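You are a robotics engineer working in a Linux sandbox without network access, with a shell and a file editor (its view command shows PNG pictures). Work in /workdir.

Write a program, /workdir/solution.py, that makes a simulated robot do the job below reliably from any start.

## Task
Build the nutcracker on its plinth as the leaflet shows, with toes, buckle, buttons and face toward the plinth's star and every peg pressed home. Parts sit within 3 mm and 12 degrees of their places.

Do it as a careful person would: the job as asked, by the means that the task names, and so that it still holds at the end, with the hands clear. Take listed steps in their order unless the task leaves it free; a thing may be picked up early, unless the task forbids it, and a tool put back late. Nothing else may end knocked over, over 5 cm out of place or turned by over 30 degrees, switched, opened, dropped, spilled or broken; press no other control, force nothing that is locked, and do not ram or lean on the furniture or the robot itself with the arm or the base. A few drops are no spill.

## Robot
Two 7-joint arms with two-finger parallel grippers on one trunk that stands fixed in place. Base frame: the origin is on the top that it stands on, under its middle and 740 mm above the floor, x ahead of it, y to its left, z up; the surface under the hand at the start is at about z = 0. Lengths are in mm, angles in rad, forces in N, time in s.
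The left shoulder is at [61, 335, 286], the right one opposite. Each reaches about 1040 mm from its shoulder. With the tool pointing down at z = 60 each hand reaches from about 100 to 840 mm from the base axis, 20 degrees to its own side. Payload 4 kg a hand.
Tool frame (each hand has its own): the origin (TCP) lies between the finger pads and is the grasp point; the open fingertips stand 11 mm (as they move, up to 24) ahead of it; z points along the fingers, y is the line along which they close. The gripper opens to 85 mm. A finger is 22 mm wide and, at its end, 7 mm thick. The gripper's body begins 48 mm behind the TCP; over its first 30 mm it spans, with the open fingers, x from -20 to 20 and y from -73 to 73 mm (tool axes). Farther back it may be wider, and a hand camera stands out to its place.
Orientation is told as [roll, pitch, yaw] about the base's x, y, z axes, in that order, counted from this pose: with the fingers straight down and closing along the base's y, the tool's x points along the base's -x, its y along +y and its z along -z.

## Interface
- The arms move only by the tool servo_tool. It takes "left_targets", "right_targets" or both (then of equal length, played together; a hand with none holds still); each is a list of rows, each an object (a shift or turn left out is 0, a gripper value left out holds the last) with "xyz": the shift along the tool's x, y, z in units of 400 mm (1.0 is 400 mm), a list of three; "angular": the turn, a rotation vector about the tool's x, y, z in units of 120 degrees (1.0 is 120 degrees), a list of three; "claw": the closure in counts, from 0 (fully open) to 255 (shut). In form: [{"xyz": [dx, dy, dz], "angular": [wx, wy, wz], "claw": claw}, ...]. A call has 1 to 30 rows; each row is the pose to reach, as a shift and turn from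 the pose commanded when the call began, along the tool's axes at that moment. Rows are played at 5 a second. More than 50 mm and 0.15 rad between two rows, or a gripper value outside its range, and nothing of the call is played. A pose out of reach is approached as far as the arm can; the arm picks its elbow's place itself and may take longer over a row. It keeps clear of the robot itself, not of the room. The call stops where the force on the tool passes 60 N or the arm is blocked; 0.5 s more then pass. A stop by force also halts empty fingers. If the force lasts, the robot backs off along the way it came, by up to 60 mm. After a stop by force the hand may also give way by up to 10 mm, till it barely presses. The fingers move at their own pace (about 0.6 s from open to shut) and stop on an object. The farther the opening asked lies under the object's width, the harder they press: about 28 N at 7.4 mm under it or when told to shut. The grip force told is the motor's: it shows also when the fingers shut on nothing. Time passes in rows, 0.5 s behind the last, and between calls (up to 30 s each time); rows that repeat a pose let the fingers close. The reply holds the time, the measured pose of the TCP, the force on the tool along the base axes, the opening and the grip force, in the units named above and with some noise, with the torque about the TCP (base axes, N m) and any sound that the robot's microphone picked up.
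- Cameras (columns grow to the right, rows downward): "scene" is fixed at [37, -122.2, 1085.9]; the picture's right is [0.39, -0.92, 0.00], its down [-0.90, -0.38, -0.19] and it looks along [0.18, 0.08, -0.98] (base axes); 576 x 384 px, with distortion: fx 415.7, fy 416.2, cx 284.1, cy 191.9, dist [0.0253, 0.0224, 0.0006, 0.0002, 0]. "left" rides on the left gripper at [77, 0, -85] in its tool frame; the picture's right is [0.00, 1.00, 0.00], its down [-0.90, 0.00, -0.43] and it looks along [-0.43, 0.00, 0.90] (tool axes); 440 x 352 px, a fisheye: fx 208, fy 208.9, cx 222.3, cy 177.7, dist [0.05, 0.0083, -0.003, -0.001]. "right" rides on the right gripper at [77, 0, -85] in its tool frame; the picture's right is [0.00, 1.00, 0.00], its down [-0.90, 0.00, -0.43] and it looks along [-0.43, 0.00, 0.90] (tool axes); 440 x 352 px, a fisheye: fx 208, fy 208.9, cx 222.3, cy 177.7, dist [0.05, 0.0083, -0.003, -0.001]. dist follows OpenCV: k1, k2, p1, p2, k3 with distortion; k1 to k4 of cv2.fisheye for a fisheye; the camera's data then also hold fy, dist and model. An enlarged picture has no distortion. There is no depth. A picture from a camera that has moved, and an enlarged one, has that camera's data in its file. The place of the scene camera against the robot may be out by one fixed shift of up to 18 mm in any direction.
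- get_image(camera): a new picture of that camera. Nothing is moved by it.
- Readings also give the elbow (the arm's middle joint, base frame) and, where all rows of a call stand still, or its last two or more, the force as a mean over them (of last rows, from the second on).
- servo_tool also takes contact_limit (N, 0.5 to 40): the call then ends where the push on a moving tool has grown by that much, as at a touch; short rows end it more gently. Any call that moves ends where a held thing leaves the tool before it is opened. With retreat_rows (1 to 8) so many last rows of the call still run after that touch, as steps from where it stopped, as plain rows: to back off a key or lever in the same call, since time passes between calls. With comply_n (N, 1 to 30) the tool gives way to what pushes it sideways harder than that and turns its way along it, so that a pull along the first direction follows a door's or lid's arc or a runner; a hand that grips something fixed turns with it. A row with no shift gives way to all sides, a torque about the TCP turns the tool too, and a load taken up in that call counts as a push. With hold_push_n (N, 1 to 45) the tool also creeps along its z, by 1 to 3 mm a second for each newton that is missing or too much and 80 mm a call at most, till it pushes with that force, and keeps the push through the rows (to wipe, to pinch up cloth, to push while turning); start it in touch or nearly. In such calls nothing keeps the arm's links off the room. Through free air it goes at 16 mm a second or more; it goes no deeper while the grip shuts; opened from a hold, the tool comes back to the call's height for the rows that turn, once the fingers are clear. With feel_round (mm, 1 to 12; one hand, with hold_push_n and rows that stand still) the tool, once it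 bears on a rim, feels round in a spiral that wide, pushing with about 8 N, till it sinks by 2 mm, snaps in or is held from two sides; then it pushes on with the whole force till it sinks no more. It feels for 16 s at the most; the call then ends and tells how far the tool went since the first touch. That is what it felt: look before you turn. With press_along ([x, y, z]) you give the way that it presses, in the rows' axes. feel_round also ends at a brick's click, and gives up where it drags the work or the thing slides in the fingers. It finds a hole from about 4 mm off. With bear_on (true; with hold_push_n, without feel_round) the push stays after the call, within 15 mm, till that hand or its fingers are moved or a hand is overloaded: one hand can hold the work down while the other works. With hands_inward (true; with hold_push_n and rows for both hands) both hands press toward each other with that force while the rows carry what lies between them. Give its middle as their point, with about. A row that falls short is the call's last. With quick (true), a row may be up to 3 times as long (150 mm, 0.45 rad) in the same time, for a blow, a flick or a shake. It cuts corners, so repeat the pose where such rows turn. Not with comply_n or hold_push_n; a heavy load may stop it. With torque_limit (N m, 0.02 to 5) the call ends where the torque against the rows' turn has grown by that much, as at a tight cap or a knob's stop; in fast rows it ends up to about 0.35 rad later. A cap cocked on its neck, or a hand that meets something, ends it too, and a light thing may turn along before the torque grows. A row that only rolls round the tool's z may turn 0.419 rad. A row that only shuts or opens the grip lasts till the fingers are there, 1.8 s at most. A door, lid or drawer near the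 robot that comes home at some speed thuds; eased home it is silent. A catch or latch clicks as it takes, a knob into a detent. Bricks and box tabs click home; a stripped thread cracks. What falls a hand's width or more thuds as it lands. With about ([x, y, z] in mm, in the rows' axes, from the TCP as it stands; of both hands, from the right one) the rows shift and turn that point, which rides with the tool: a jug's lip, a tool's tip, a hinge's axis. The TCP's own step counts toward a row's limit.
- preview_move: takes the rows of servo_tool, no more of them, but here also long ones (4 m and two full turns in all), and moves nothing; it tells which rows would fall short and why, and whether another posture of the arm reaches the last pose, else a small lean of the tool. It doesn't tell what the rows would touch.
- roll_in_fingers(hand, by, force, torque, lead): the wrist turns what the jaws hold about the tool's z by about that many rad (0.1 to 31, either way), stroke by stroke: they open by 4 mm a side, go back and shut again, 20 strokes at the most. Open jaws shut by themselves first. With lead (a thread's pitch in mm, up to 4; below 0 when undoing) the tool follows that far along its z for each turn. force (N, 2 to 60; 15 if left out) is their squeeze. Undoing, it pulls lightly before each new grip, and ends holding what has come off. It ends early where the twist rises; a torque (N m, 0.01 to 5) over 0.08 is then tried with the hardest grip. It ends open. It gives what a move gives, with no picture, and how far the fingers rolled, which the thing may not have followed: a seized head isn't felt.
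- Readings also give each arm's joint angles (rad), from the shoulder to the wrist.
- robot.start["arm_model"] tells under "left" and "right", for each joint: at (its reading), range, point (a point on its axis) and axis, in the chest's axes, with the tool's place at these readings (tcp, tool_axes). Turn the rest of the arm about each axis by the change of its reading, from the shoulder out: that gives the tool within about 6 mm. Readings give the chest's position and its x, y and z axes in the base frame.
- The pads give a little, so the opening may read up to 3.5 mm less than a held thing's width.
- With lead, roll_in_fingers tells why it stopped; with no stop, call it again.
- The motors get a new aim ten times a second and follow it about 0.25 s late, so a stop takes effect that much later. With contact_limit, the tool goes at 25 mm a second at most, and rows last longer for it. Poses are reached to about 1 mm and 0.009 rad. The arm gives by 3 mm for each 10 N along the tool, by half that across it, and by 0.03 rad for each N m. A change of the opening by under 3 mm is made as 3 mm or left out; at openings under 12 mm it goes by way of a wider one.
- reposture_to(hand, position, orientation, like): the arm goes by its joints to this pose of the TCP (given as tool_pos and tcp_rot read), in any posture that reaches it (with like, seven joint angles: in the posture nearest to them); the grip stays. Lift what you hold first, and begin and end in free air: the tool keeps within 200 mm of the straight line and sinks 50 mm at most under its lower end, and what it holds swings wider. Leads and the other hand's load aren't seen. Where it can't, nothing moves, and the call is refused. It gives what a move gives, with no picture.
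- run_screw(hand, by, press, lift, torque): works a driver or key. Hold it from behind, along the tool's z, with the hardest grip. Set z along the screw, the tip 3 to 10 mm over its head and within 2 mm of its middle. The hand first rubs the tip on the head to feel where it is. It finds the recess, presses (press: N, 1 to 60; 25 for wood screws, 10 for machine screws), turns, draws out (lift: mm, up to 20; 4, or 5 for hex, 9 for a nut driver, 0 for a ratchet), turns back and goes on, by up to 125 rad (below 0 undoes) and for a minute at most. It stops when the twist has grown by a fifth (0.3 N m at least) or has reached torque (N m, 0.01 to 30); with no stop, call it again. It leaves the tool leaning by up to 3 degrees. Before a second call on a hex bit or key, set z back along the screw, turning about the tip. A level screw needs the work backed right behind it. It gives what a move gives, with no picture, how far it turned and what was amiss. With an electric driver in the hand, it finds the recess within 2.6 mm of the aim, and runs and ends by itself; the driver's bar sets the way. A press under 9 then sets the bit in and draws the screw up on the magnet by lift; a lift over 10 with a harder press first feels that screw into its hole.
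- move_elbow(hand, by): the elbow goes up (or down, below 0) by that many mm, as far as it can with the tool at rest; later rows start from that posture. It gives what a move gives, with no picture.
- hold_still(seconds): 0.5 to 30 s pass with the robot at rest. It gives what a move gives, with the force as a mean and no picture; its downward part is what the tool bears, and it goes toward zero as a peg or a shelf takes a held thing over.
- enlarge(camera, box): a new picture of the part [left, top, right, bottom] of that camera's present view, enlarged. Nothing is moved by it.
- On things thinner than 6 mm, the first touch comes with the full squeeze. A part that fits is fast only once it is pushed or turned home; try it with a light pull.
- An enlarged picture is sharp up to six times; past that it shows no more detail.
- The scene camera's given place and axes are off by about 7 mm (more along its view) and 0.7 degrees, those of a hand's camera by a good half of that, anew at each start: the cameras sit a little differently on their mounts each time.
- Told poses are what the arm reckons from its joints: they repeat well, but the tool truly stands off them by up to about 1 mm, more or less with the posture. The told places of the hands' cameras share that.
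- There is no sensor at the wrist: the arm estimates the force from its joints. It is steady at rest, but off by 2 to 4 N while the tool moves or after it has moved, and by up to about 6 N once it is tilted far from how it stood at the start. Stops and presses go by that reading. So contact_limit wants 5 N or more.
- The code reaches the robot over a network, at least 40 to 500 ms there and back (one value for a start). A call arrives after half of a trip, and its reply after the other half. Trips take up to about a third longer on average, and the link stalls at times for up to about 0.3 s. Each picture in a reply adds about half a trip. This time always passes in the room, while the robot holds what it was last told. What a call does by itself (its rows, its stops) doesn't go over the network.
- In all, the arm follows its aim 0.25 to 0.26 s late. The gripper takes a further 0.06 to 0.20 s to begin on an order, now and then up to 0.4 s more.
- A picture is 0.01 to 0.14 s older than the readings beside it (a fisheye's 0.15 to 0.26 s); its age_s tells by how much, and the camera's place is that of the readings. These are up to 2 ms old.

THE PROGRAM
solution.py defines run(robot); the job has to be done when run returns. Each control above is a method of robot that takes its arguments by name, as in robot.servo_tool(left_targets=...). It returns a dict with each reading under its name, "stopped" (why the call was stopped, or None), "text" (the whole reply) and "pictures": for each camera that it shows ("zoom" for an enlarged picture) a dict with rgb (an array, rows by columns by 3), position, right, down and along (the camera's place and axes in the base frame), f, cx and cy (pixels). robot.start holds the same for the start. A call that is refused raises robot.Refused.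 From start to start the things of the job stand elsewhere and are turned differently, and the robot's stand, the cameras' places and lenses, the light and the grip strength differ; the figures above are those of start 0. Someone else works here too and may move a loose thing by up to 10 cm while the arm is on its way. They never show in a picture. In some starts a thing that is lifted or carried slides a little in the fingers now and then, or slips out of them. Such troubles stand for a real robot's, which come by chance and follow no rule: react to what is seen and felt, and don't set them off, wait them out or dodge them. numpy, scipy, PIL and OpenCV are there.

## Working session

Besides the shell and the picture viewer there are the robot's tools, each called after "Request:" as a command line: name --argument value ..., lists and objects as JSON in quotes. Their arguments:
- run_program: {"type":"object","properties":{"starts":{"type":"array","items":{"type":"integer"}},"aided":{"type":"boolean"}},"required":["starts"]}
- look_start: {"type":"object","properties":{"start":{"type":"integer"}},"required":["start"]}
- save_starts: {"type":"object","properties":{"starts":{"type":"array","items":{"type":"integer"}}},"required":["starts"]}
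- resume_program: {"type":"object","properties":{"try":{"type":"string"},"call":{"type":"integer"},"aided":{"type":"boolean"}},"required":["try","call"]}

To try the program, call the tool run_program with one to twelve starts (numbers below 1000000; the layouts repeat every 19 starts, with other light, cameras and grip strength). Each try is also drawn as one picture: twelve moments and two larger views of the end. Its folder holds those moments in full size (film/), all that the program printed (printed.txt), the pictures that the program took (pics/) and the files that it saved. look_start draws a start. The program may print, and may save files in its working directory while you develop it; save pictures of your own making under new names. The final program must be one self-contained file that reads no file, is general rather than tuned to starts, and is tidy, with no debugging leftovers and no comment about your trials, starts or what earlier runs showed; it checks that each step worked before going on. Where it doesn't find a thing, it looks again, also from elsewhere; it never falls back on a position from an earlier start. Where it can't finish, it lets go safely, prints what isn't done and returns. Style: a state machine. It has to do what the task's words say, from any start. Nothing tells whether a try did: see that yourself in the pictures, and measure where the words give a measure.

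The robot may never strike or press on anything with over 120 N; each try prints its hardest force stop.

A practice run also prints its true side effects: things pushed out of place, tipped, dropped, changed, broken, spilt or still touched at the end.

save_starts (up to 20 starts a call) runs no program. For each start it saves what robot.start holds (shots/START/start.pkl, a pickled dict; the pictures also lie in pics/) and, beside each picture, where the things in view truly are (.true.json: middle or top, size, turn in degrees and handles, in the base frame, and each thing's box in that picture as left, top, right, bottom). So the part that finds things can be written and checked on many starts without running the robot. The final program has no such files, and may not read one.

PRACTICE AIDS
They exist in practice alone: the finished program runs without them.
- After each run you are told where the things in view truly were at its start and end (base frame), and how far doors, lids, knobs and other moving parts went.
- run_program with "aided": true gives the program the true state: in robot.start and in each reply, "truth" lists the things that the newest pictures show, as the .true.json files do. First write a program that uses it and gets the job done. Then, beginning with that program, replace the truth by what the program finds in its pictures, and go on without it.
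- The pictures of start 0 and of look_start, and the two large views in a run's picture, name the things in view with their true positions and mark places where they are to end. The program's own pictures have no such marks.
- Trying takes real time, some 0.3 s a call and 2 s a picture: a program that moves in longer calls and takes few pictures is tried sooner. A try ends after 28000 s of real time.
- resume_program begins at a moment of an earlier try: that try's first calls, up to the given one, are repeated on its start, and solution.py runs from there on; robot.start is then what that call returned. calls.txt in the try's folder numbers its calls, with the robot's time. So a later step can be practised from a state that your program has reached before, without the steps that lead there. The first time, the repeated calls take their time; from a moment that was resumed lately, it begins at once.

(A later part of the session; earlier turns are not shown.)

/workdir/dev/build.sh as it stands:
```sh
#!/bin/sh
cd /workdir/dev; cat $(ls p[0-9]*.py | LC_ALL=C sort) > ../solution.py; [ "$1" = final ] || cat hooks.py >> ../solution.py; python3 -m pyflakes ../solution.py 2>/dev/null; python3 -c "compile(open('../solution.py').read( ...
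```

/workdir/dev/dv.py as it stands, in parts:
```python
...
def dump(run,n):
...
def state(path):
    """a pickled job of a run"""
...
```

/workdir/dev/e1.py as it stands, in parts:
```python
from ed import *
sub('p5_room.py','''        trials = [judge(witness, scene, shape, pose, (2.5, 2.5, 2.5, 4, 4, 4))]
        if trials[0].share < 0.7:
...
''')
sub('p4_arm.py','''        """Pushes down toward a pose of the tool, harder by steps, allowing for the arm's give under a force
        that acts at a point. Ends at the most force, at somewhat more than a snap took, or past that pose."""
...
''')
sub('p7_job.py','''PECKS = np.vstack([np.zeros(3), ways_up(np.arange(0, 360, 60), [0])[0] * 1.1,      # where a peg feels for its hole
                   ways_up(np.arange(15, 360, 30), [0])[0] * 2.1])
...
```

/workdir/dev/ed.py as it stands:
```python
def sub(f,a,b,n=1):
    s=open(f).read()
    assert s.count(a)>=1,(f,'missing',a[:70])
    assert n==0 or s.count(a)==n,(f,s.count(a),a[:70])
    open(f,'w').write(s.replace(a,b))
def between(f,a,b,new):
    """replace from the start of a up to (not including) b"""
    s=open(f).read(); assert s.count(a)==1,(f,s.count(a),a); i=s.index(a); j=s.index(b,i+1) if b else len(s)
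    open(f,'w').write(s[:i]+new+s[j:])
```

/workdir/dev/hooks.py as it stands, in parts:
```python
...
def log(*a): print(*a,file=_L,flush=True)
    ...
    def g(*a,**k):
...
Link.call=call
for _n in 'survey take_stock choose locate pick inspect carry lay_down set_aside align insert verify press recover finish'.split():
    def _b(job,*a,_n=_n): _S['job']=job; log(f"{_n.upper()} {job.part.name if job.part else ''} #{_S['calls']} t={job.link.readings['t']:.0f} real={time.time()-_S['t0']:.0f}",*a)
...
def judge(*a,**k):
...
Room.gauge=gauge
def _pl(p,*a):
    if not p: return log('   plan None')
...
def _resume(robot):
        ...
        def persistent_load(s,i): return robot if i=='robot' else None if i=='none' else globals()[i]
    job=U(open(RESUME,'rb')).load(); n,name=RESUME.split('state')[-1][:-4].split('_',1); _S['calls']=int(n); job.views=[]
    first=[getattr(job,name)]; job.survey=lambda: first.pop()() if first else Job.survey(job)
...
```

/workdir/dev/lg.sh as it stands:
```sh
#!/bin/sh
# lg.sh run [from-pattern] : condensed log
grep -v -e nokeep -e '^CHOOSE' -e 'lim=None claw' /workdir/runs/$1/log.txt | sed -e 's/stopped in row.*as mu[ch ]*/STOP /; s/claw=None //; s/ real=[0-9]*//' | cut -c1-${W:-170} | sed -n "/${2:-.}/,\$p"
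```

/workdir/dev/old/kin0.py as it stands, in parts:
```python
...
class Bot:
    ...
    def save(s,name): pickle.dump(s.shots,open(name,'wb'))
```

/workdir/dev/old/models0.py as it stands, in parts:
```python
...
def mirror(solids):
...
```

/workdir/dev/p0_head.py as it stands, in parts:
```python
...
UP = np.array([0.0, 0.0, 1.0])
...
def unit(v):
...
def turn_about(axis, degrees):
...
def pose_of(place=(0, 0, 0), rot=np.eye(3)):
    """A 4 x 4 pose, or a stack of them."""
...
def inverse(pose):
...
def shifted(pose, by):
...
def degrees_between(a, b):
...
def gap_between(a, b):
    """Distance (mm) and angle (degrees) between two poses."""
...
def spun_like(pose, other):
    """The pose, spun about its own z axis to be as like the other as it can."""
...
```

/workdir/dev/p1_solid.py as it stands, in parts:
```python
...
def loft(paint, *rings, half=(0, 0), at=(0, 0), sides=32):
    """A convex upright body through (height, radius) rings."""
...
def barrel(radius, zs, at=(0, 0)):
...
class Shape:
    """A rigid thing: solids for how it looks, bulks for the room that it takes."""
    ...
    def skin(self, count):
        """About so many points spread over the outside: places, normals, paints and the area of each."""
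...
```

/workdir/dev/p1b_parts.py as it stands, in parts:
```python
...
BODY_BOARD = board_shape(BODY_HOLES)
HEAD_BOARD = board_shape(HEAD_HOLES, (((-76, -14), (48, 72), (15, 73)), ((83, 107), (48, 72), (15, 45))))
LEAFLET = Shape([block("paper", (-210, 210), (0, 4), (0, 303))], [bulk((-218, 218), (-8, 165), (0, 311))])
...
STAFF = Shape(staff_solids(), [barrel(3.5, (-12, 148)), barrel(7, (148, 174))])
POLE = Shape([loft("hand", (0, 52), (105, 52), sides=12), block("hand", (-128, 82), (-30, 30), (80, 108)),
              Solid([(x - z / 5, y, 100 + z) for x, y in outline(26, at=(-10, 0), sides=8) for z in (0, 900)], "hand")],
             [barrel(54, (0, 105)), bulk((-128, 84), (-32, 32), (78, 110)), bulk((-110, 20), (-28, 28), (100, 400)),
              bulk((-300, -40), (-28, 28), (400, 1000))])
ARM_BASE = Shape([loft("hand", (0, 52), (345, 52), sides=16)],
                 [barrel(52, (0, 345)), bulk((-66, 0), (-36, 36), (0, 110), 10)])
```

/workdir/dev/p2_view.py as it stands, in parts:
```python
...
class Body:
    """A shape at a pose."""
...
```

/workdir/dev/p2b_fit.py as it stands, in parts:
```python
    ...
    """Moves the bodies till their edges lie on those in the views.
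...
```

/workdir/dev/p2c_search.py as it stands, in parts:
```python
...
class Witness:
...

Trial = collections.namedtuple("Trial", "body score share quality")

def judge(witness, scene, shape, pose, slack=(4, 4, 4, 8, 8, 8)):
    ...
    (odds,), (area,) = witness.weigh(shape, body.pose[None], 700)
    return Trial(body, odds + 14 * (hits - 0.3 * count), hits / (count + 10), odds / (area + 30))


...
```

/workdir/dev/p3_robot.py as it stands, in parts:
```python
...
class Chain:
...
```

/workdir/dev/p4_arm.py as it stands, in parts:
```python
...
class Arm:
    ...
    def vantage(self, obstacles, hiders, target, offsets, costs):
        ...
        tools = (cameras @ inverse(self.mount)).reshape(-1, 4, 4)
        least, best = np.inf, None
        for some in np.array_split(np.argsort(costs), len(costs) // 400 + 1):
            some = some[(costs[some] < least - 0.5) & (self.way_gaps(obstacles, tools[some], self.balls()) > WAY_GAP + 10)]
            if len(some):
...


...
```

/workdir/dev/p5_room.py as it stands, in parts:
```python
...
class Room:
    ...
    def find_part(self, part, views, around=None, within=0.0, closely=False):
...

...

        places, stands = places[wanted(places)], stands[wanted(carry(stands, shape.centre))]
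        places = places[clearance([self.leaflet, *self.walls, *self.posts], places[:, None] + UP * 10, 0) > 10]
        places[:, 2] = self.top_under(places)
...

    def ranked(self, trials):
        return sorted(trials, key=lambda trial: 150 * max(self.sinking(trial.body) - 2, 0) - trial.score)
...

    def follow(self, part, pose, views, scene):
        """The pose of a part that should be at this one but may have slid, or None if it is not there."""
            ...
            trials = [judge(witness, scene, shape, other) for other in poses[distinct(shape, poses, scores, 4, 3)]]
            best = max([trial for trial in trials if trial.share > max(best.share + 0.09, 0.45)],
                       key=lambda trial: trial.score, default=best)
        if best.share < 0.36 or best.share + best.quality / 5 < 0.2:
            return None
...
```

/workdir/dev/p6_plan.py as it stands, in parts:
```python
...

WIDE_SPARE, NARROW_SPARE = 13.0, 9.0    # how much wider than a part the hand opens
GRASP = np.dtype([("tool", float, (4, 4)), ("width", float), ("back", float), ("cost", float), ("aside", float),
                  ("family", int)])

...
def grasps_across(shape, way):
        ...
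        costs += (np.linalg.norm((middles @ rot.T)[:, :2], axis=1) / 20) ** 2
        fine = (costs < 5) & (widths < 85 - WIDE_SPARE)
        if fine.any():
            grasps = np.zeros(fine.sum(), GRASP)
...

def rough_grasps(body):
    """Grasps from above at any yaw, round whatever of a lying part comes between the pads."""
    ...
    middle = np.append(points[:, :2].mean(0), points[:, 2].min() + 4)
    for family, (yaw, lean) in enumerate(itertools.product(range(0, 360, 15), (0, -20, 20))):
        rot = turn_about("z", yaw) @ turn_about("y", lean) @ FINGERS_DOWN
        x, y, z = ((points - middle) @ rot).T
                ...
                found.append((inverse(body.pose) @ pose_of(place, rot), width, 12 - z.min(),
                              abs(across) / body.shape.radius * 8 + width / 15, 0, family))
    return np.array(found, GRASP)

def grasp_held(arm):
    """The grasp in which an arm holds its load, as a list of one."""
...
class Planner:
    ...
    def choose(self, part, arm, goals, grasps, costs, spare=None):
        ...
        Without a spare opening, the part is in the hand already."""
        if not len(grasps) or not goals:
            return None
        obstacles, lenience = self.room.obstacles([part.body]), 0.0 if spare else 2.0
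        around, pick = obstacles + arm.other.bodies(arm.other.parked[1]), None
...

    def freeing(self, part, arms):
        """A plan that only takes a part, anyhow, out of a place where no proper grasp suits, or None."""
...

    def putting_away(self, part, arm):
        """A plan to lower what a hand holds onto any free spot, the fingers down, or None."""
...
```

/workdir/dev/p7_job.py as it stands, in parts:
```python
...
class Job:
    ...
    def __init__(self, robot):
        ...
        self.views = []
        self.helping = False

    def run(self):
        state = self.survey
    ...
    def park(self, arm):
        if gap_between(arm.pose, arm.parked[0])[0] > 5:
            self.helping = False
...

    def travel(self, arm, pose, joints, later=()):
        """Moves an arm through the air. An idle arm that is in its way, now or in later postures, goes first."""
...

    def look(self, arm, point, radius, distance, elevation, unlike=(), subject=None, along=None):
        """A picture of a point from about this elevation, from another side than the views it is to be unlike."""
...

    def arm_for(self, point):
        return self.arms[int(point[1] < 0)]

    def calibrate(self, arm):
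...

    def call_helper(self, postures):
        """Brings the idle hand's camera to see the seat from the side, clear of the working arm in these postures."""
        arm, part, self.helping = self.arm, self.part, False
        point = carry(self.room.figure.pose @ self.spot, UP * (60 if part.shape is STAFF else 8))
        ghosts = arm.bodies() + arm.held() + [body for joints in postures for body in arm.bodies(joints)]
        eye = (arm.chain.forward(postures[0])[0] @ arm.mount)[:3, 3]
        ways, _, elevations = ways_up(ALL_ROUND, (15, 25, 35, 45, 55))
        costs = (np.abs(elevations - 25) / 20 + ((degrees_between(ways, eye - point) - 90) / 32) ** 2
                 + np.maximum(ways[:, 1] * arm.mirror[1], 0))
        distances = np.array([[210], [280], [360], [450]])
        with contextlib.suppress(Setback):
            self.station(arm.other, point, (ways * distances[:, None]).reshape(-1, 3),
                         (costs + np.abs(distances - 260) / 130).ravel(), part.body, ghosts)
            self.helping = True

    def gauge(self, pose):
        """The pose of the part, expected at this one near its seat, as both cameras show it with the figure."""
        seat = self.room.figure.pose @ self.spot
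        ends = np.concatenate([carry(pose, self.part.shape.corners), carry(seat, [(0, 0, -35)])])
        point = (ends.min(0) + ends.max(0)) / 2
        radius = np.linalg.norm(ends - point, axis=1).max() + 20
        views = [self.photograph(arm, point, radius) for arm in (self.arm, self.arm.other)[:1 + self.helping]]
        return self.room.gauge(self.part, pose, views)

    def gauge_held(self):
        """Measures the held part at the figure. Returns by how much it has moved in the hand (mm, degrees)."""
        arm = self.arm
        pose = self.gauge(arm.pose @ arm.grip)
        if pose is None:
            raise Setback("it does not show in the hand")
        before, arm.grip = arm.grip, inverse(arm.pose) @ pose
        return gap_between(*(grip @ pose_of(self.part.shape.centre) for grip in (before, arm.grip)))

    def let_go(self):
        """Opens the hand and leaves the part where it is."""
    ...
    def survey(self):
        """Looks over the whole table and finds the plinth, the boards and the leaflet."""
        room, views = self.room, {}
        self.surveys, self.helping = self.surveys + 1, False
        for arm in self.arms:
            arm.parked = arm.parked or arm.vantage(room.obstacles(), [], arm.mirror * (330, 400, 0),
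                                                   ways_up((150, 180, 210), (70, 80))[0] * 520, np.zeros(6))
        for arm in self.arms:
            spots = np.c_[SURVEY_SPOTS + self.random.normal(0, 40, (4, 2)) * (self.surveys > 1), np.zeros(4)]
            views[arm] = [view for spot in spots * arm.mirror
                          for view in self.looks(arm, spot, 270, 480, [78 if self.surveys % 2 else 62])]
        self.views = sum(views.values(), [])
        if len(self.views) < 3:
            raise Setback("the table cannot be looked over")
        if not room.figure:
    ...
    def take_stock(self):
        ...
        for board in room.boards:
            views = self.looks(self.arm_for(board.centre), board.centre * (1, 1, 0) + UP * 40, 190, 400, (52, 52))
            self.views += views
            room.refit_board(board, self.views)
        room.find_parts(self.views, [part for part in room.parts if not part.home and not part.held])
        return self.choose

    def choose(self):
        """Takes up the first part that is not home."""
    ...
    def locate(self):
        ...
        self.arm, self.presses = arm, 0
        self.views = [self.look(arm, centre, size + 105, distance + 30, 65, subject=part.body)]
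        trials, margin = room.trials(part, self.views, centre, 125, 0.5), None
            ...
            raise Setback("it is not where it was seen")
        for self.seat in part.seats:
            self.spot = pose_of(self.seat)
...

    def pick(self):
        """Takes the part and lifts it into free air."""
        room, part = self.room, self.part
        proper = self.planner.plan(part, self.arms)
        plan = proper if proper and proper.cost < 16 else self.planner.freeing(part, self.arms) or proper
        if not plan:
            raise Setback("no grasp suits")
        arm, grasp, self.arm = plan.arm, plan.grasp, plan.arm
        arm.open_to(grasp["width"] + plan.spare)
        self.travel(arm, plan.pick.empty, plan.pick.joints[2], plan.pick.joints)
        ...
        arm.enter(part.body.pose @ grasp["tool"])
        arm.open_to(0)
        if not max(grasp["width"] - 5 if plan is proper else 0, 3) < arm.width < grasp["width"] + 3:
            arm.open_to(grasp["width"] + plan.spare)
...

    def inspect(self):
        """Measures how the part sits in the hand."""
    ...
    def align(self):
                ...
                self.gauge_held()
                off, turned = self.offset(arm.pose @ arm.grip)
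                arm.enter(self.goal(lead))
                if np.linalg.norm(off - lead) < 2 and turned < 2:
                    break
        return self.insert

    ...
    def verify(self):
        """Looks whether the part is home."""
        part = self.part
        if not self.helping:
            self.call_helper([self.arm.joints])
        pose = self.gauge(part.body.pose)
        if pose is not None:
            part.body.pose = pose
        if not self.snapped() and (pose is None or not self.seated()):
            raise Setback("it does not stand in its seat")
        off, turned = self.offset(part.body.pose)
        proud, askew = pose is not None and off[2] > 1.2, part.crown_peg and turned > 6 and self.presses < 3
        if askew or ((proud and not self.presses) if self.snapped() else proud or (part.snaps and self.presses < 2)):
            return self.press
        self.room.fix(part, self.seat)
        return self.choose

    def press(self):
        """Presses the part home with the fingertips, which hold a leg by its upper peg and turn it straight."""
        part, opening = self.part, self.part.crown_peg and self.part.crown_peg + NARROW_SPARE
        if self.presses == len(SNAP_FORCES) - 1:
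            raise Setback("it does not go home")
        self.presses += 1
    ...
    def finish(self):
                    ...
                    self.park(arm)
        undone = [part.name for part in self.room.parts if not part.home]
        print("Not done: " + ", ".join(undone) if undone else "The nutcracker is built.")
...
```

```bash
cd /workdir/dev; cat > e2.py <<'E'
from ed import *
sub('p2c_search.py','"body score share quality"','"body score hits share quality"')
sub('p2c_search.py','odds + 14 * (hits - 0.3 * count), hits / (count + 10)','odds + 14 * (hits - 0.3 * count), hits, hits / (count + 10)')
sub('p5_room.py','''            best = max([trial for trial in trials if trial.share > max(best.share + 0.09, 0.45)],
                       key=lambda trial: trial.score, default=best)
''','''            better = [trial for trial in trials if trial.hits > 1.15 * best.hits + 8 and trial.share > max(best.share, 0.45)]
            best = max(better, key=lambda trial: trial.score, default=best)
''')
between('p5_room.py','''    def ranked(self, trials):''','''    def follow(self''','''    def merit(self, trial):
        return trial.score - 150 * max(self.sinking(trial.body) - 2, 0)

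    def best_trial(self, part, views, around, within, least):
        """A part's likeliest pose near a point, fitted by its edges, or None if its paints are too faint."""
        poses, scores, quality = self.find_part(part, views, around, within, closely=True)
        if quality < least:
            return None
        scene = self.scene([part.body])
        witness = Witness(views, scene)
        return max((judge(witness, scene, part.shape, pose) for pose in poses[distinct(part.shape, poses, scores, 4, 3)]),
                   key=self.merit)

    def pin_down(self, part, views, around, within):
        """Finds a part's exact pose in close views. Returns by how much it beats the same pose
        upside down or back to front, or None if the part is not there."""
        best, scene = self.best_trial(part, views, around, within, 1.0), self.scene([part.body])
        if not best:
            return None
        witness, middle = Witness(views, scene), pose_of(UP * part.shape.bulks[0][0][2])
        halves = [turn_about(axis, 180) for axis in ("x" if part.symmetric else "xyz")]
        spins = [] if part.symmetric else list(turn_about("z", (45, 90, 135, 225, 270, 315)))
        for _ in range(3):
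            rivals = [judge(witness, scene, part.shape, best.body.pose @ middle @ pose_of(rot=rot) @ inverse(middle))
                      for rot in halves + spins]
            margin = self.merit(best) - max(map(self.merit, rivals[:len(halves)]))
            if self.merit(best) >= max(map(self.merit, rivals)):
                break
            best = max(rivals, key=self.merit)
        if best.share < 0.45 or best.quality < 1.0:
            return None
        part.body = best.body
        return margin

''')
sub('p5_room.py','''places[:, None] + UP * 10, 0) > 10]''','''places[:, None] + UP * 10, 0) > 10 * (not closely)]''')
sub('p6_plan.py','''        fine = (costs < 5) & (widths < 85 - WIDE_SPARE)
''','''        fine = (costs < 5) & (widths < 85 - WIDE_SPARE) & ((widths > PEG_WIDTH + 1) | (shape is STAFF))
''')
sub('p6_plan.py','''WIDE_SPARE, NARROW_SPARE = 13.0, 9.0    # how much wider than a part the hand opens
''','''WIDE_SPARE, NARROW_SPARE = 13.0, 9.0    # how much wider than a part the hand opens
PEG_WIDTH = 8.0                         # a part pinched by its peg alone is apt to spring away
''')
sub('p6_plan.py','''    for family, (yaw, lean) in enumerate(itertools.product(range(0, 360, 15), (0, -20, 20))):
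''','''    for yaw, lean in itertools.product(range(0, 360, 15), (0, -20, 20, -40, 40)):
''')
sub('p6_plan.py','''+ width / 15, 0, family))''','''+ width / 15, 0, len(found)))''')
between('p7_job.py','''        self.views = [self.look(arm, centre, size + 105''','''        for self.seat in part.seats:''','''        self.views, margin = self.looks(arm, centre, size + 105, distance + 30, [65], part.body), None
        trial = self.views and room.best_trial(part, self.views, centre, 125, 0.5)
        for _ in range(3 if trial else 0):
            part.body = part.body if margin is not None else trial.body
            front = None if part.symmetric else part.body.pose[:3, 1]
            self.views += self.looks(arm, part.body.centre, size + 35, distance, [50], part.body, self.views, front)
            margin = room.pin_down(part, self.views, part.body.centre, 40)
            if margin is None or margin > 700:
                break
        if margin is None:
            part.body, part.not_at = None, part.not_at[-1:] + [centre]
            raise Setback("it is not where it was seen")
''')
between('p7_job.py','''    def look(self, arm''','''    def arm_for(self''','''    def looks(self, arm, point, radius, distance, elevations, subject=None, unlike=(), along=(0, 0, 0)):
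        """Pictures of a point from about these elevations, as many as can be had: each from another side
        than the rest and the views that they are to be unlike, and by choice along a line."""
        views = []
        for wanted in elevations:
            ways, _, elevation = ways_up(ALL_ROUND, np.clip(wanted + np.array([-10, 0, 10, 25]), 15, 88))
            costs = np.abs(elevation - wanted) / 20 + self.random.random(len(ways)) * 0.2 - 2.5 * np.abs(ways @ along)
            for view in [*unlike, *views]:
                costs += np.maximum(65 - degrees_between(ways, view.eye - point), 0) / 12
            with contextlib.suppress(Setback):
                self.station(arm, point, ways * distance, costs, subject)
                views.append(self.photograph(arm, point, radius))
        return views

''')
sub('p7_job.py','''            part.body = part.body if margin is not None else trial.body
            front = None if part.symmetric else part.body.pose[:3, 1]
''','''            front = part.body.pose[:3, 1] * (not part.symmetric)
''')
sub('p7_job.py','''        for _ in range(3 if trial else 0):
''','''        part.body = trial.body if trial else part.body
        for _ in range(3 if trial else 0):
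''')
between('p7_job.py','''    def call_helper(self''','''    def gauge_held(self''','''    def call_helper(self, postures):
        """Brings the idle hand's camera to see the seat from the side, clear of the working arm in these postures.
        The staff is seen along the line of the pads, about which it can swing."""
        arm, part, self.helping = self.arm, self.part, False
        point = carry(self.room.figure.pose @ self.spot, UP * (85 if part.shape is STAFF else 8))
        ghosts = arm.bodies() + arm.held() + [body for joints in postures for body in arm.bodies(joints)]
        tool = arm.chain.forward(postures[0])[0]
        ways, _, elevations = ways_up(ALL_ROUND, (15, 25, 35, 45, 55))
        costs = (np.abs(elevations - 25) / 20 + np.maximum(ways[:, 1] * arm.mirror[1], 0)
                 + ((degrees_between(ways, (tool @ arm.mount)[:3, 3] - point) - 90) / 32) ** 2
                 + 8 * (part.shape is STAFF) * (1 - (unit(ways * (1, 1, 0)) @ tool[:3, 1]) ** 2))
        distances = np.array([[210], [280], [360], [450]])
        with contextlib.suppress(Setback):
            self.station(arm.other, point, (ways * distances[:, None]).reshape(-1, 3),
                         (costs + np.abs(distances - 260) / 130).ravel(), part.body, ghosts)
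            self.helping = True
            if arm.other.width < 80:
                arm.other.open_to(85)

    def gauge(self, pose):
        """The pose of the part, expected at this one near its seat, as both cameras show it with the figure."""
        seat, part = self.room.figure.pose @ self.spot, self.part
        ends = np.concatenate([carry(pose, part.shape.corners), carry(seat, [(0, 0, -35)])])
        point = (ends.min(0) + ends.max(0)) / 2
        radius = np.linalg.norm(ends - point, axis=1).max() + 20
        views = [self.photograph(self.arm, point, radius)]
        if self.helping:
            tip_only = part.shape is STAFF and part.held
            views.append(self.photograph(self.arm.other, *((carry(pose, UP * 15), 100) if tip_only else (point, radius))))
        return self.room.gauge(part, pose, views)

''')
sub('p7_job.py','''                off, turned = self.offset(arm.pose @ arm.grip)
                arm.enter(self.goal(lead))
''','''                off, turned = self.offset(arm.pose @ arm.grip)
                if np.linalg.norm((off - lead)[:2]) > 7:
                    raise Setback("it has slid in the hand")
                arm.enter(self.goal(lead))
''')
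sub('p4_arm.py','''        least, best = np.inf, None
''','''        least, best, balls = np.inf, None, np.concatenate([self.balls(), hand_balls(85)])
''')
sub('p4_arm.py','''tools[some], self.balls()) > WAY_GAP + 10)]''','''tools[some], balls) > WAY_GAP + 10)]''')
E
python3 e2.py; grep -n 'trials\b\|ranked\|\.look(' p*.py hooks.py | cut -c1-140
```

```text
p5_room.py:299:            trials = [judge(witness, scene, shape, other) for other in poses[distinct(shape, poses, scores, 4, 3)]]
p5_room.py:300:            better = [trial for trial in trials if trial.hits > 1.15 * best.hits + 8 and trial.share > max(best.share, 0.45)]
hooks.py:57:    t=_judge(*a,**k); _S.setdefault('trials',[]).append(t); return t
hooks.py:59:    T=_S.pop('trials',[]); b=max(T,key=lambda t:t.score) if T else None
hooks.py:61:_wrap(Room,'pin_down',lambda r,room,part,views,*a:log('   pin',_save('pin_'+part.name,views,[part.body],room.scene([part.body]))
hooks.py:64:    _S.pop('trials',0)
```

```bash
cd /workdir/dev; cat > e3.py <<'E'
from ed import *
between('p7_job.py','''        room, views = self.room, {}
''','''        self.views = sum(views.values(), [])''','''        room, views = self.room, {}
        self.surveys, self.surveyed, self.helping = self.surveys + 1, False, False
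        self.park_both()
        for arm in self.arms:
            arm.floor = TALL_HEIGHT
            arm.parked = arm.parked or arm.vantage(room.obstacles(), [], arm.mirror * (330, 400, 0),
                                                   ways_up((150, 180, 210), (70, 80))[0] * 520, np.zeros(6))
        for arm in self.arms:
            spots = np.c_[SURVEY_SPOTS + self.random.normal(0, 40, (4, 2)) * (self.surveys > 1), np.zeros(4)]
            views[arm] = [view for spot in spots * arm.mirror if not arm.load
                          for view in self.looks(arm, spot, 270, 480, [78 if self.surveys % 2 else 62])]
''')
sub('p7_job.py','''    def travel(self, arm, pose''','''    def park_both(self):
        """Parks the arms as far as that can be done; one may have to wait for the other."""
        for arm in self.arms * 2:
            with contextlib.suppress(Setback):
                self.park(arm)

    def travel(self, arm, pose''')
sub('p7_job.py','''        if gap_between(arm.pose, arm.parked[0])[0] > 5:''','''        if arm.parked and gap_between(arm.pose, arm.parked[0])[0] > 5:''')
sub('p7_job.py','''        self.helping = False

    def run''','''        self.surveyed = self.helping = False

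    def run''')
sub('p7_job.py','''if not part.home and not part.held])
        return self.choose
''','''if not part.home and not part.held])
        self.surveyed = True
        return self.choose
''')
sub('p7_job.py','''            views = self.looks(self.arm_for(board.centre), board.centre * (1, 1, 0) + UP * 40, 190, 400, (52, 52))
            self.views += views
''','''            self.views += self.looks(self.arm_for(board.centre), board.centre * (1, 1, 0) + UP * 40, 190, 400, (52, 52))
''')
sub('p7_job.py','''        return self.arms[int(point[1] < 0)]
''','''        """The arm on a point's side, unless it holds something."""
        arm = self.arms[int(point[1] < 0)]
        return arm.other if arm.load else arm
''')
between('p7_job.py','''        room, part = self.room, self.part
        for arm in self.arms:
            arm.withdraw()''','''        undone = [''','''        part = self.part
        for arm in self.arms:
            arm.withdraw()
            if arm.emptied():
                centre = arm.held()[0].centre
                part.body.pose = shifted(part.body.pose, (centre - part.body.centre) * (1, 1, 0))
                arm.load, part.held = None, False
        if isinstance(setback, FigureLost) or not self.surveyed or not part.body:
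            return self.survey
        return self.set_aside if part.held and self.setbacks % 5 == 4 else self.choose

    def finish(self):
        """Leaves the hands empty and clear, and tells what is not done."""
        for arm in self.arms:
            with contextlib.suppress(Setback):
                arm.withdraw()
                if arm.load:
                    self.put_away()
        self.park_both()
''')
E
python3 e3.py; cat > t_free.py <<'E'
from dv import *
for f in ('019_start17/state576_pick.pkl','019_start12/state79_pick.pkl','017_start8/state81_pick.pkl'):
    job=state(f); part=job.part; P=job.planner; t=time.time()
    for p in (P.plan(part,job.arms),P.freeing(part,job.arms)):
        print(f,p and (p.arm.hand,round(p.cost,1),round(p.grasp['width']),p.grasp['aside'],p.grasp['tool'][:3,3],round(degrees_between(p.pick.inner[:3,2],-UP))),round(time.time()-t))
d=dump('019_start18',37); room=job.room
E
python3 t_free.py; cat > t_pin.py <<'E'
from dv import *
class R(Room):
    def __init__(s,d):
        s.sc=d['scene']+[d['figure']]; s.boards=[b for b in d['scene'] if b.shape in(BODY_BOARD,HEAD_BOARD)]; s.figure=d['figure']; s.parts=[]; s.leaflet=[b for b in d['scene'] if b.shape is LEAFLET][0]; s.posts=[b for b in d['scene'] if b.shape in (POLE,ARM_BASE)]; s.set_table(np.array([(-50,720.),(-650,650)]))
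    def scene(s,without=()): return s.sc
for a in sys.argv[1:]:
  run,ns=a.split(':')
  for n in (map(int,ns.split(',')) if ns!='all' else [int(f.split('/o')[-1][:3]) for f in sorted(glob.glob(f'../runs/{run}/o*_pin_*'))]):
    d=dump(run,n); r=R(d); p=d['part']; p.body=Body(p.shape,d['pose']); t=time.time(); m=r.pin_down(p,d['views'],p.body.centre,40)
    print(run,n,p.name,len(d['views']),m and round(m),p.body.centre.round(0),'turned',round(degrees_between(p.body.pose[:3,2],d['pose'][:3,2])),f'{time.time()-t:.0f}s',flush=True)
E
python3 t_pin.py 019_start18:37,49,53,62 019_start17:61 019_start14:all
```

```text
019_start17/state576_pick.pkl None 2
019_start17/state576_pick.pkl ('right', np.float64(15.6), 35, np.float64(0.0), array([ 11.44, -18.82,   9.1 ]), 20) 2
019_start12/state79_pick.pkl None 9
019_start12/state79_pick.pkl None 9
017_start8/state81_pick.pkl None 4
017_start8/state81_pick.pkl None 4
019_start18 37 coat 2 1092 [375. 126.  20.] turned 179 2s
019_start18 49 coat 2 1075 [346.  50. 141.] turned 163 2s
019_start18 53 coat 2 1104 [346.  51. 141.] turned 179 2s
019_start18 62 coat 2 102 [ 511. -328.   29.] turned 0 2s
019_start17 61 plume 2 None [ 102. -365.    7.] turned 0 0s
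019_start14 4 first leg 2 820 [229. 192.  10.] turned 0 2s
019_start14 7 first leg 2 1782 [214. -45.  10.] turned 1 1s
019_start14 13 second leg 2 1780 [310. 285.  45.] turned 0 1s
019_start14 19 drum 2 1750 [ 222. -340.   15.] turned 1 1s
019_start14 22 drum 2 3291 [ 353. -122.   16.] turned 1 1s
019_start14 24 drum 2 2397 [337. -65.  16.] turned 2 0s
019_start14 30 waist 2 435 [344. 179.  27.] turned 0 1s
019_start14 31 waist 3 1003 [343. 179.  27.] turned 0 2s
019_start14 37 coat 2 989 [425. 181.  33.] turned 1 1s
019_start14 43 straight arm 2 8648 [ 438. -316.   49.] turned 4 1s
019_start14 49 bent arm 2 10723 [ 427. -248.   54.] turned 1 1s
019_start14 55 head 2 4510 [552. 248.  17.] turned 7 1s
019_start14 58 head 2 2853 [410. 238.  32.] turned 0 1s
019_start14 64 hat 2 6049 [ 250. -184.   20.] turned 0 1s
019_start14 70 plume 2 2662 [ 252. -399.    8.] turned 0 0s
019_start14 72 plume 2 3095 [ 413. -133.    8.] turned 1 0s
019_start14 78 staff 2 7415 [ 435. -423.   96.] turned 1 1s
```

```bash
cd /workdir/dev; python3 - <<'E'
from PIL import Image
import glob
M=Image.new('RGB',(1760,440))
for k,r in enumerate(('019_start12','017_start8')): M.paste(Image.open(glob.glob(f'../runs/{r}/o004*')[0]),(880*k,0))
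M.save('../v/a.png')
E
W=150 ./lg.sh 017_start8 'LOCATE first' | head -12; cat > t_free.py <<'E'
from dv import *
for f in ('019_start12/state79_pick.pkl','017_start8/state81_pick.pkl'):
    job=state(f); part=job.part; P=job.planner; room=job.room
    b=[b for b in room.boards if b.shape is BODY_BOARD][0]
    print('in board frame',carry(inverse(b.pose)@part.body.pose,[(0,0,-10),(0,0,72),(0,-22,5)]))
    obstacles,grasps=room.obstacles([part.body]),rough_grasps(part.body)
    costs=grasps['cost']+close_costs(obstacles,part.body.pose,grasps,NARROW_SPARE)
    tools=part.body.pose@grasps['tool']; g=gaps_at(obstacles,tools,balls_for(grasps['width']+9))
    print(len(grasps),np.isfinite(costs).sum(),[(g[k].round(1),grasps['width'][k].round()) for k in np.argsort(-g)[:10]])
    for spare in (13,9):
        gs,c=P.takeable(part,part.body.pose,obstacles,spare,4000); print(spare,len(gs),np.sort(c)[:5])
E
python3 t_free.py
```

```text
LOCATE first leg #73 t=116
   pin o004 2268.0 [198.  331.4   9. ] tilt 89 first 0.77/2.7 best[0] 0.77/2.7
PICK first leg #81 t=144
   plan None
   plan None
RECOVER first leg #81 t=144 no grasp suits
LOCATE first leg #81 t=144
   pin o005 2518.0 [198.2 332.    9.9] tilt 89 first 0.73/2.6 best[1] 0.74/2.7
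PICK first leg #89 t=168
   plan r c=18.3 g=5.5 w=8+9.0 as=-4 at=[18.   5.  79.4] lean 14/14 [ 493.1 -337.4   10.9]
   plan None
   follow o006 first 0.82/2.9 moved [1.3 2.1]
in board frame [[ -95.04 -133.88   10.05]
 [ -13.34 -127.02   11.83]
 [ -81.84 -110.92    7.2 ]]
1064 38 [(np.float64(6.6), np.float64(72.0)), (np.float64(6.6), np.float64(72.0)), (np.float64(6.4), np.float64(72.0)), (np.float64(6.1), np.float64(62.0)), (np.float64(6.1), np.float64(62.0)), (np.float64(6.0), np.float64(72.0)), (np.float64(5.8), np.float64(57.0)), (np.float64(5.8), np.float64(57.0)), (np.float64(5.3), np.float64(44.0)), (np.float64(5.3), np.float64(44.0))]
13 0 []
9 0 []
in board frame [[-121.8  -135.78    9.39]
 [ -40.03 -129.81   11.  ]
 [-108.38 -112.94    6.78]]
1064 40 [(np.float64(5.7), np.float64(76.0)), (np.float64(5.6), np.float64(73.0)), (np.float64(5.6), np.float64(73.0)), (np.float64(5.5), np.float64(71.0)), (np.float64(5.5), np.float64(72.0)), (np.float64(5.4), np.float64(72.0)), (np.float64(5.2), np.float64(78.0)), (np.float64(5.2), np.float64(68.0)), (np.float64(5.2), np.float64(68.0)), (np.float64(4.8), np.float64(62.0))]
13 0 []
9 0 []
```

View /workdir/v/a.png

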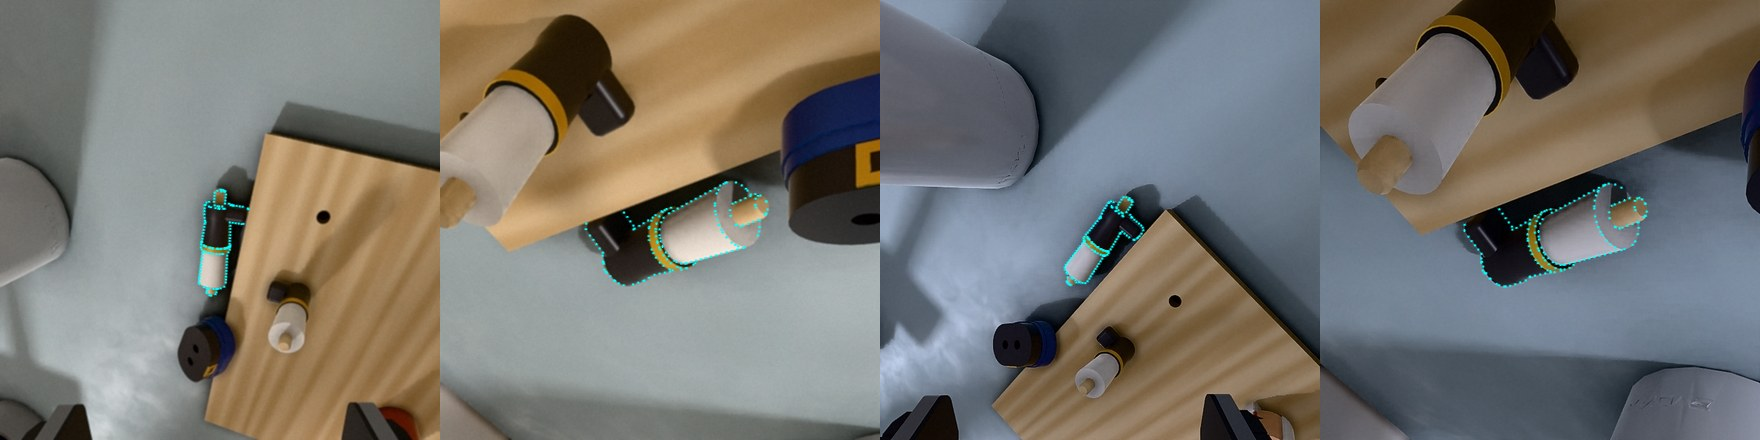

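```bash
cd /workdir/runs; python3 - <<'E'
import glob,re
for f in sorted(glob.glob('01[3-9]_start*/log.txt')):
    L=[l.rstrip() for l in open(f)]
    for i,l in enumerate(L):
        if l.startswith('PICK') and i+2<len(L) and L[i+1].startswith('   plan') and L[i+2].startswith('   plan'):
            nxt=[x for x in L[i+1:] if x[0].isupper()][0]; w=[re.search(r'w=([\d.]+)',x)[1] for x in L[i:i+8] if 'claw=255' in x]
            s=lambda x:re.sub(r' at=.*?\]','',x[8:]).split(' [')[0].split(' (')[0]
            print(f[1:11].replace('_start','/'),l[5:].split('#')[0],'|',s(L[i+1]),'|',s(L[i+2]),'|',w,nxt.split()[0],nxt.split('real=')[1][4:30])
E
```

```text
15/0/ plume  | r c=17.2 g=3.6 w=15+13.0 as=0 lean 45/45 | None | ['255'] INSPECT 
15/2/ plume  | l c=18.8 g=4.7 w=15+9.0 as=-4 lean 15/15 | l c=9.7 g=3.7 w=26+9.0 as=0 lean 20/20 | ['255'] SET_ASIDE 
17/6/ plume  | r c=17.1 g=3.8 w=15+13.0 as=0 lean 45/45 | r c=8.7 g=2.2 w=33+9.0 as=0 lean 20/20 | ['255'] SET_ASIDE 
17/7/ plume  | r c=17.6 g=3.4 w=15+13.0 as=0 lean 31/31 | None | ['255'] INSPECT 
17/8/ first leg  | None | None | [] RECOVER no grasp suits
17/8/ first leg  | r c=18.3 g=5.5 w=8+9.0 as=-4 lean 14/14 | None | ['255'] INSPECT 
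17/8/ plume  | r c=16.9 g=3.3 w=15+13.0 as=0 lean 30/30 | None | ['255'] INSPECT 
19/11 first leg  | l c=16.6 g=5.0 w=8+13.0 as=0 lean 14/14 | l c=11.3 g=6.9 w=58+9.0 as=0 lean 20/20 | ['255'] SET_ASIDE 
19/12 first leg  | l c=17.3 g=4.7 w=8+9.0 as=-4 lean 18/18 | None | ['255'] RECOVER the fingers did not close 
19/12 plume  | None | r c=9.2 g=4.2 w=33+9.0 as=0 lean 20/20 | ['255'] SET_ASIDE 
19/14 plume  | None | r c=9.5 g=4.3 w=34+9.0 as=0 lean 20/20 | ['255'] SET_ASIDE 
19/15 plume  | None | r c=11.0 g=5.3 w=35+9.0 as=0 lean 20/20 | ['255'] SET_ASIDE 
19/17 plume  | l c=20.3 g=5.9 w=6+9.0 as=4 lean 15/15 | None | ['255'] RECOVER the fingers did not close 
19/18 plume  | l c=20.7 g=3.4 w=15+13.0 as=0 lean 31/31 | l c=9.1 g=1.1 w=16+9.0 as=0 lean 20/20 | ['255'] RECOVER  the hand fell short
```

```bash
cd /workdir/dev; cat > e4.py <<'E'
from ed import *
between('p6_plan.py','''def rough_grasps(body):''','''def grasp_held(arm):''','''def rough_grasps(body, raking=False):
    """Grasps from above at any yaw, round whatever of a lying part comes between the pads.
    For raking, which needs less of the part, the hand is wider and its first finger close behind the part."""
    points, found = carry(body.pose, body.shape.skin(700)[0]), []
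    middle, radius = np.append(points[:, :2].mean(0), points[:, 2].min() + 4), body.shape.radius
    for yaw, lean in itertools.product(range(0, 360, 15), (0, -20, 20, -40, 40)):
        rot = turn_about("z", yaw) @ turn_about("y", lean) @ FINGERS_DOWN
        x, y, z = ((points - middle) @ rot).T
        for across in np.arange(-radius - 8, radius + 8, 3) if raking else np.arange(-4, 5) * radius / 8:
            between = y[np.abs(x - across) < 12.5]
            if np.sum(np.abs(x - across) < 8) > (8 if raking else 50):
                width = min(np.ptp(between) + 12 * raking, 85)
                place = middle + rot @ (across, between.min() + width / 2 + 2.5 * raking, -fingertip(width))
                place[2] += abs(rot[2, 0]) * 11 - rot[2, 0] * across
                found.append((inverse(body.pose) @ pose_of(place, rot), width, 12 - z.min(),
                              abs(across) / radius * (2 if raking else 8) + width / 15, 0, len(found)))
    return np.array(found, GRASP)


''')
between('p6_plan.py','''    def freeing(self, part, arms):''','''    def putting_away(''','''    def freeing(self, part, arms, raking=False):
        """For a part in a place where no proper grasp suits: a plan that only takes it anyhow,
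        or that rakes it toward more room along the tool's y axis, or None."""
        body, grasps = part.body, rough_grasps(part.body, raking)
        obstacles, grasps = self.room.obstacles([body]), grasps[grasps["width"] < 85 - NARROW_SPARE]
        costs = grasps["cost"] + close_costs(obstacles, body.pose, grasps, NARROW_SPARE)
        grasps, costs = grasps[np.isfinite(costs)], costs[np.isfinite(costs)]
        if raking and len(grasps):
            raked = shifted(body.pose, RAKE_LENGTH * (body.pose @ grasps["tool"])[:, :3, 1])
            points = carry(raked, body.shape.skin(40)[0])
            rims = [thing for thing in obstacles if carry(thing.pose, thing.shape.corners)[:, 2].max() > points[..., 2].min() + 5]
            costs += close_costs(obstacles, raked, grasps, NARROW_SPARE) + np.maximum(
                35 - clearance(rims, points[:, :, None], 0), 0).mean(1) / 1.5
        return cheapest([self.choose(part, arm, [Goal(body.pose, UP, 0.0, None)], grasps, costs, NARROW_SPARE)
                         for arm in arms])

''')
sub('p6_plan.py','''PEG_WIDTH = 8.0''','''RAKE_LENGTH = 22.0                      # how far a part is drawn out of a narrow place
PEG_WIDTH = 8.0''')
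between('p7_job.py','''    def pick(self):''','''        arm.open_to(0)
        if not max(''','''    def pick(self):
        """Takes the part and lifts it into free air."""
        part, proper = self.part, self.planner.plan(self.part, self.arms)
        plan = proper if proper and proper.cost < 16 else self.planner.freeing(part, self.arms) or proper
        if not plan:
            return self.rake
        arm, grasp = plan.arm, plan.grasp
        self.approach(plan)
''')
sub('p7_job.py','''    def let_go(self):''','''    def approach(self, plan):
        """Puts the open hand round the part as planned, after a last look at it from the way in."""
        room, part, arm, self.arm = self.room, self.part, plan.arm, plan.arm
        arm.open_to(plan.grasp["width"] + plan.spare)
        self.travel(arm, plan.pick.empty, plan.pick.joints[2], plan.pick.joints)
        arm.enter(backed(plan.pick.inner, plan.grasp["back"] + 10))
        view, scene = self.photograph(arm, part.body.centre, part.shape.radius + 20), room.scene([part.body])
        pose = room.follow(part, part.body.pose, [view], scene)
        sight = unit(part.body.centre - view.eye)
        if pose is None or np.linalg.norm(np.cross(carry(pose, part.shape.centre) - part.body.centre, sight)) > 4:
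            raise Setback("it has moved")
        before = part.body.pose
        fit(self.views[1:] + [view, copy.copy(view)], [part.body], [(2, 2, 2, 2, 2, 2)], scene, (3, 2, 1, 0.6), (0.5, 0.1))
        part.body.pose = spun_like(part.body.pose, before) if part.symmetric else part.body.pose
        arm.enter(part.body.pose @ plan.grasp["tool"])

    def let_go(self):''')
sub('p7_job.py','''    def inspect(self):''','''    def rake(self):
        """Slowly draws the part out of a narrow place with one finger, to take it where there is room."""
        plan = self.planner.freeing(self.part, self.arms, raking=True)
        if not plan:
            raise Setback("no grasp suits")
        arm = plan.arm
        self.setbacks += 1
        self.approach(plan)
        arm.slide(shifted(arm.aim, arm.aim[:3, 1] * RAKE_LENGTH), 2, contact_limit=7)
        arm.way_back += [backed(arm.aim, plan.grasp["back"] + 10), shifted(arm.aim, arm.aim[:3, 1] * -2)]
        arm.withdraw()
        return self.locate

    def inspect(self):''')
sub('hooks.py',"'survey take_stock choose locate pick inspect","'survey take_stock choose locate pick rake inspect")
sub('hooks.py',"def _pl(p,*a):","def _pl(p,*a,**k):")
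E
python3 e4.py; cat > t_free.py <<'E'
from dv import *
for f in ('019_start17/state576_pick.pkl','019_start12/state79_pick.pkl','017_start8/state81_pick.pkl','base'):
    job=state(f if f!='base' else '019_start17/state576_pick.pkl'); part=job.part; P=job.planner; t=time.time()
    if f=='base': part.body.pose=dump('019_start17',61)['pose']
    for p in (P.freeing(part,job.arms),P.freeing(part,job.arms,True)):
        print(f,p and (p.arm.hand,round(p.cost,1),round(p.grasp['width']),p.grasp['tool'][:3,3],round(degrees_between(p.pick.inner[:3,2],-UP)),p.pick.inner[:3,1]),round(time.time()-t))
E
python3 t_free.py; grep -n -A26 'def evidence' p2_view.py; grep -n -B1 -A14 'def develop' p2_view.py
```

```text
72:    def evidence(self, scene):
73-        """At half size: the log odds of each paint against what the scene puts there, and the scene's depth."""
74-        pixels, small = pixel_grid(self.size, 4), self.chances.shape[1::-1]
75-        depth, paint = (cv2.resize(a.reshape(pixels.shape[:2]).astype(np.float32), small, interpolation=cv2.INTER_NEAREST)
76-                        for a in self.cast(scene + self.hiders, pixels.reshape(-1, 2))[:2])
77-        expected, around = np.zeros(paint.shape, np.float32), np.ones((3, 3), np.uint8)
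78-        for k in np.unique(paint).astype(int):
79-            chance = self.chances[..., k] if k < PAINT["hand"] else np.maximum(self.chances[..., PAINT["white"]], 0.3)
80-            expected = np.maximum(expected, chance * cv2.dilate(np.uint8(paint == k), around))
81-        depth = np.minimum(depth, cv2.erode(np.where(paint == PAINT["hand"], depth, np.inf), around, iterations=2))
82-        return np.log((self.chances + 0.05) / (expected[..., None] + 0.05)), depth
83-
84-    @property
85-    def eye(self):
86-        return self.pose[:3, 3]
87-
88-    def project(self, points):
89-        local = (points - self.eye) @ self.pose[:3, :3]
90-        return local[..., :2] * (self.f / np.maximum(local[..., 2:], 1.0)) + self.middle
91-
92-    def rays(self, pixels):
93-        flat = (pixels - self.middle) / self.f
94-        return unit(np.concatenate([flat, np.ones_like(flat[..., :1])], -1)) @ self.pose[:3, :3].T
95-
96-    def inside(self, pixels, margin=0):
97-        return np.all((pixels >= margin) & (pixels <= self.size - 1 - margin), -1)
98-
61-
62:    def develop(self, scene, usual):
63-        """Takes the colour cast out and tells the paints apart, at half size."""
64-        halved = sample(self.smooth, pixel_grid(self.size, 2))
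65-        self.chances = paint_chances(tones_of(halved) - colour_cast(self.bare_tones(scene), usual))
66-        return self
67-
68-    def chance_at(self, pixels, paints):
69-        column, row = np.moveaxis(np.clip((pixels + 0.5) // 2, 0, self.size // 2 - 1).astype(int), -1, 0)
70-        return self.chances[row, column, paints]
71-
72-    def evidence(self, scene):
73-        """At half size: the log odds of each paint against what the scene puts there, and the scene's depth."""
74-        pixels, small = pixel_grid(self.size, 4), self.chances.shape[1::-1]
75-        depth, paint = (cv2.resize(a.reshape(pixels.shape[:2]).astype(np.float32), small, interpolation=cv2.INTER_NEAREST)
76-                        for a in self.cast(scene + self.hiders, pixels.reshape(-1, 2))[:2])Traceback (most recent call last):
  File "/workdir/dev/t_free.py", line 5, in <module>
    for p in (P.freeing(part,job.arms),P.freeing(part,job.arms,True)):
                                       ~~~~~~~~~^^^^^^^^^^^^^^^^^^^^
  File "/workdir/dev/p6_plan.py", line 325, in freeing
    return cheapest([self.choose(part, arm, [Goal(body.pose, UP, 0.0, None)], grasps, costs, NARROW_SPARE)
                     ~~~~~~~~~~~^^^^^^^^^^^^^^^^^^^^^^^^^^^^^^^^^^^^^^^^^^^^^^^^^^^^^^^^^^^^^^^^^^^^^^^^^^
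  File "/workdir/dev/p6_plan.py", line 271, in choose
    hopes = costs + [by_family[family] for family in grasps["family"]]
                     ~~~~~~~~~^^^^^^^^
KeyError: np.int64(30)
```

```bash
cd /workdir/dev; cat > e5.py <<'E'
from ed import *
sub('p6_plan.py','''        if not len(grasps) or not goals:
            return None
''','''        grasps, costs = grasps[np.isfinite(costs)], costs[np.isfinite(costs)]
        if not len(grasps) or not goals:
            return None
''')
sub('p1b_parts.py','''ARM_BASE = Shape([loft("hand", (0, 52), (345, 52), sides=16)],
                 [barrel(52, (0, 345)),''','''ARM_BASE = Shape([loft("hand", (0, 46), (40, 48), (345, 52), sides=16)],
                 [barrel(48, (0, 100)), barrel(52, (100, 345)),''')
E
python3 e5.py; python3 t_free.py;  python3 t_pin.py 019_start17:61
```

```text
019_start17/state576_pick.pkl ('right', np.float64(15.9), 36, array([ 11.51, -18.68,   9.07]), 20, array([0., 1., 0.])) 2
019_start17/state576_pick.pkl ('left', np.float64(17.9), 19, array([  2.93, -24.25,  -3.77]), 20, array([-0.87,  0.5 ,  0.  ])) 2
019_start12/state79_pick.pkl None 2
019_start12/state79_pick.pkl ('left', np.float64(15.7), 48, array([14.69, 12.5 , 49.03]), 20, array([-0.5 ,  0.87,  0.  ])) 2
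017_start8/state81_pick.pkl None 2
017_start8/state81_pick.pkl ('right', np.float64(17.5), 29, array([15.49, 15.4 , 67.81]), 40, array([-0.97,  0.26,  0.  ])) 2
base ('right', np.float64(12.0), 35, array([-26.47,   7.54,   4.16]), 40, array([-0.71, -0.71,  0.  ])) 2
base ('right', np.float64(23.1), 39, array([-32.4 ,   3.08,  11.06]), 40, array([-0.26, -0.97, -0.  ])) 2
019_start17 61 plume 2 2572 [ 103. -365.    7.] turned 1 1s
```

```bash
cd /workdir/dev; sed -i 's/job.views=\[\]$/job.views=[]; job.surveyed=True/' hooks.py; ./build.sh; rm -rf ../runs/00* ../runs/01[0-4]_*/pics
```

```text
2478 ../solution.py
```

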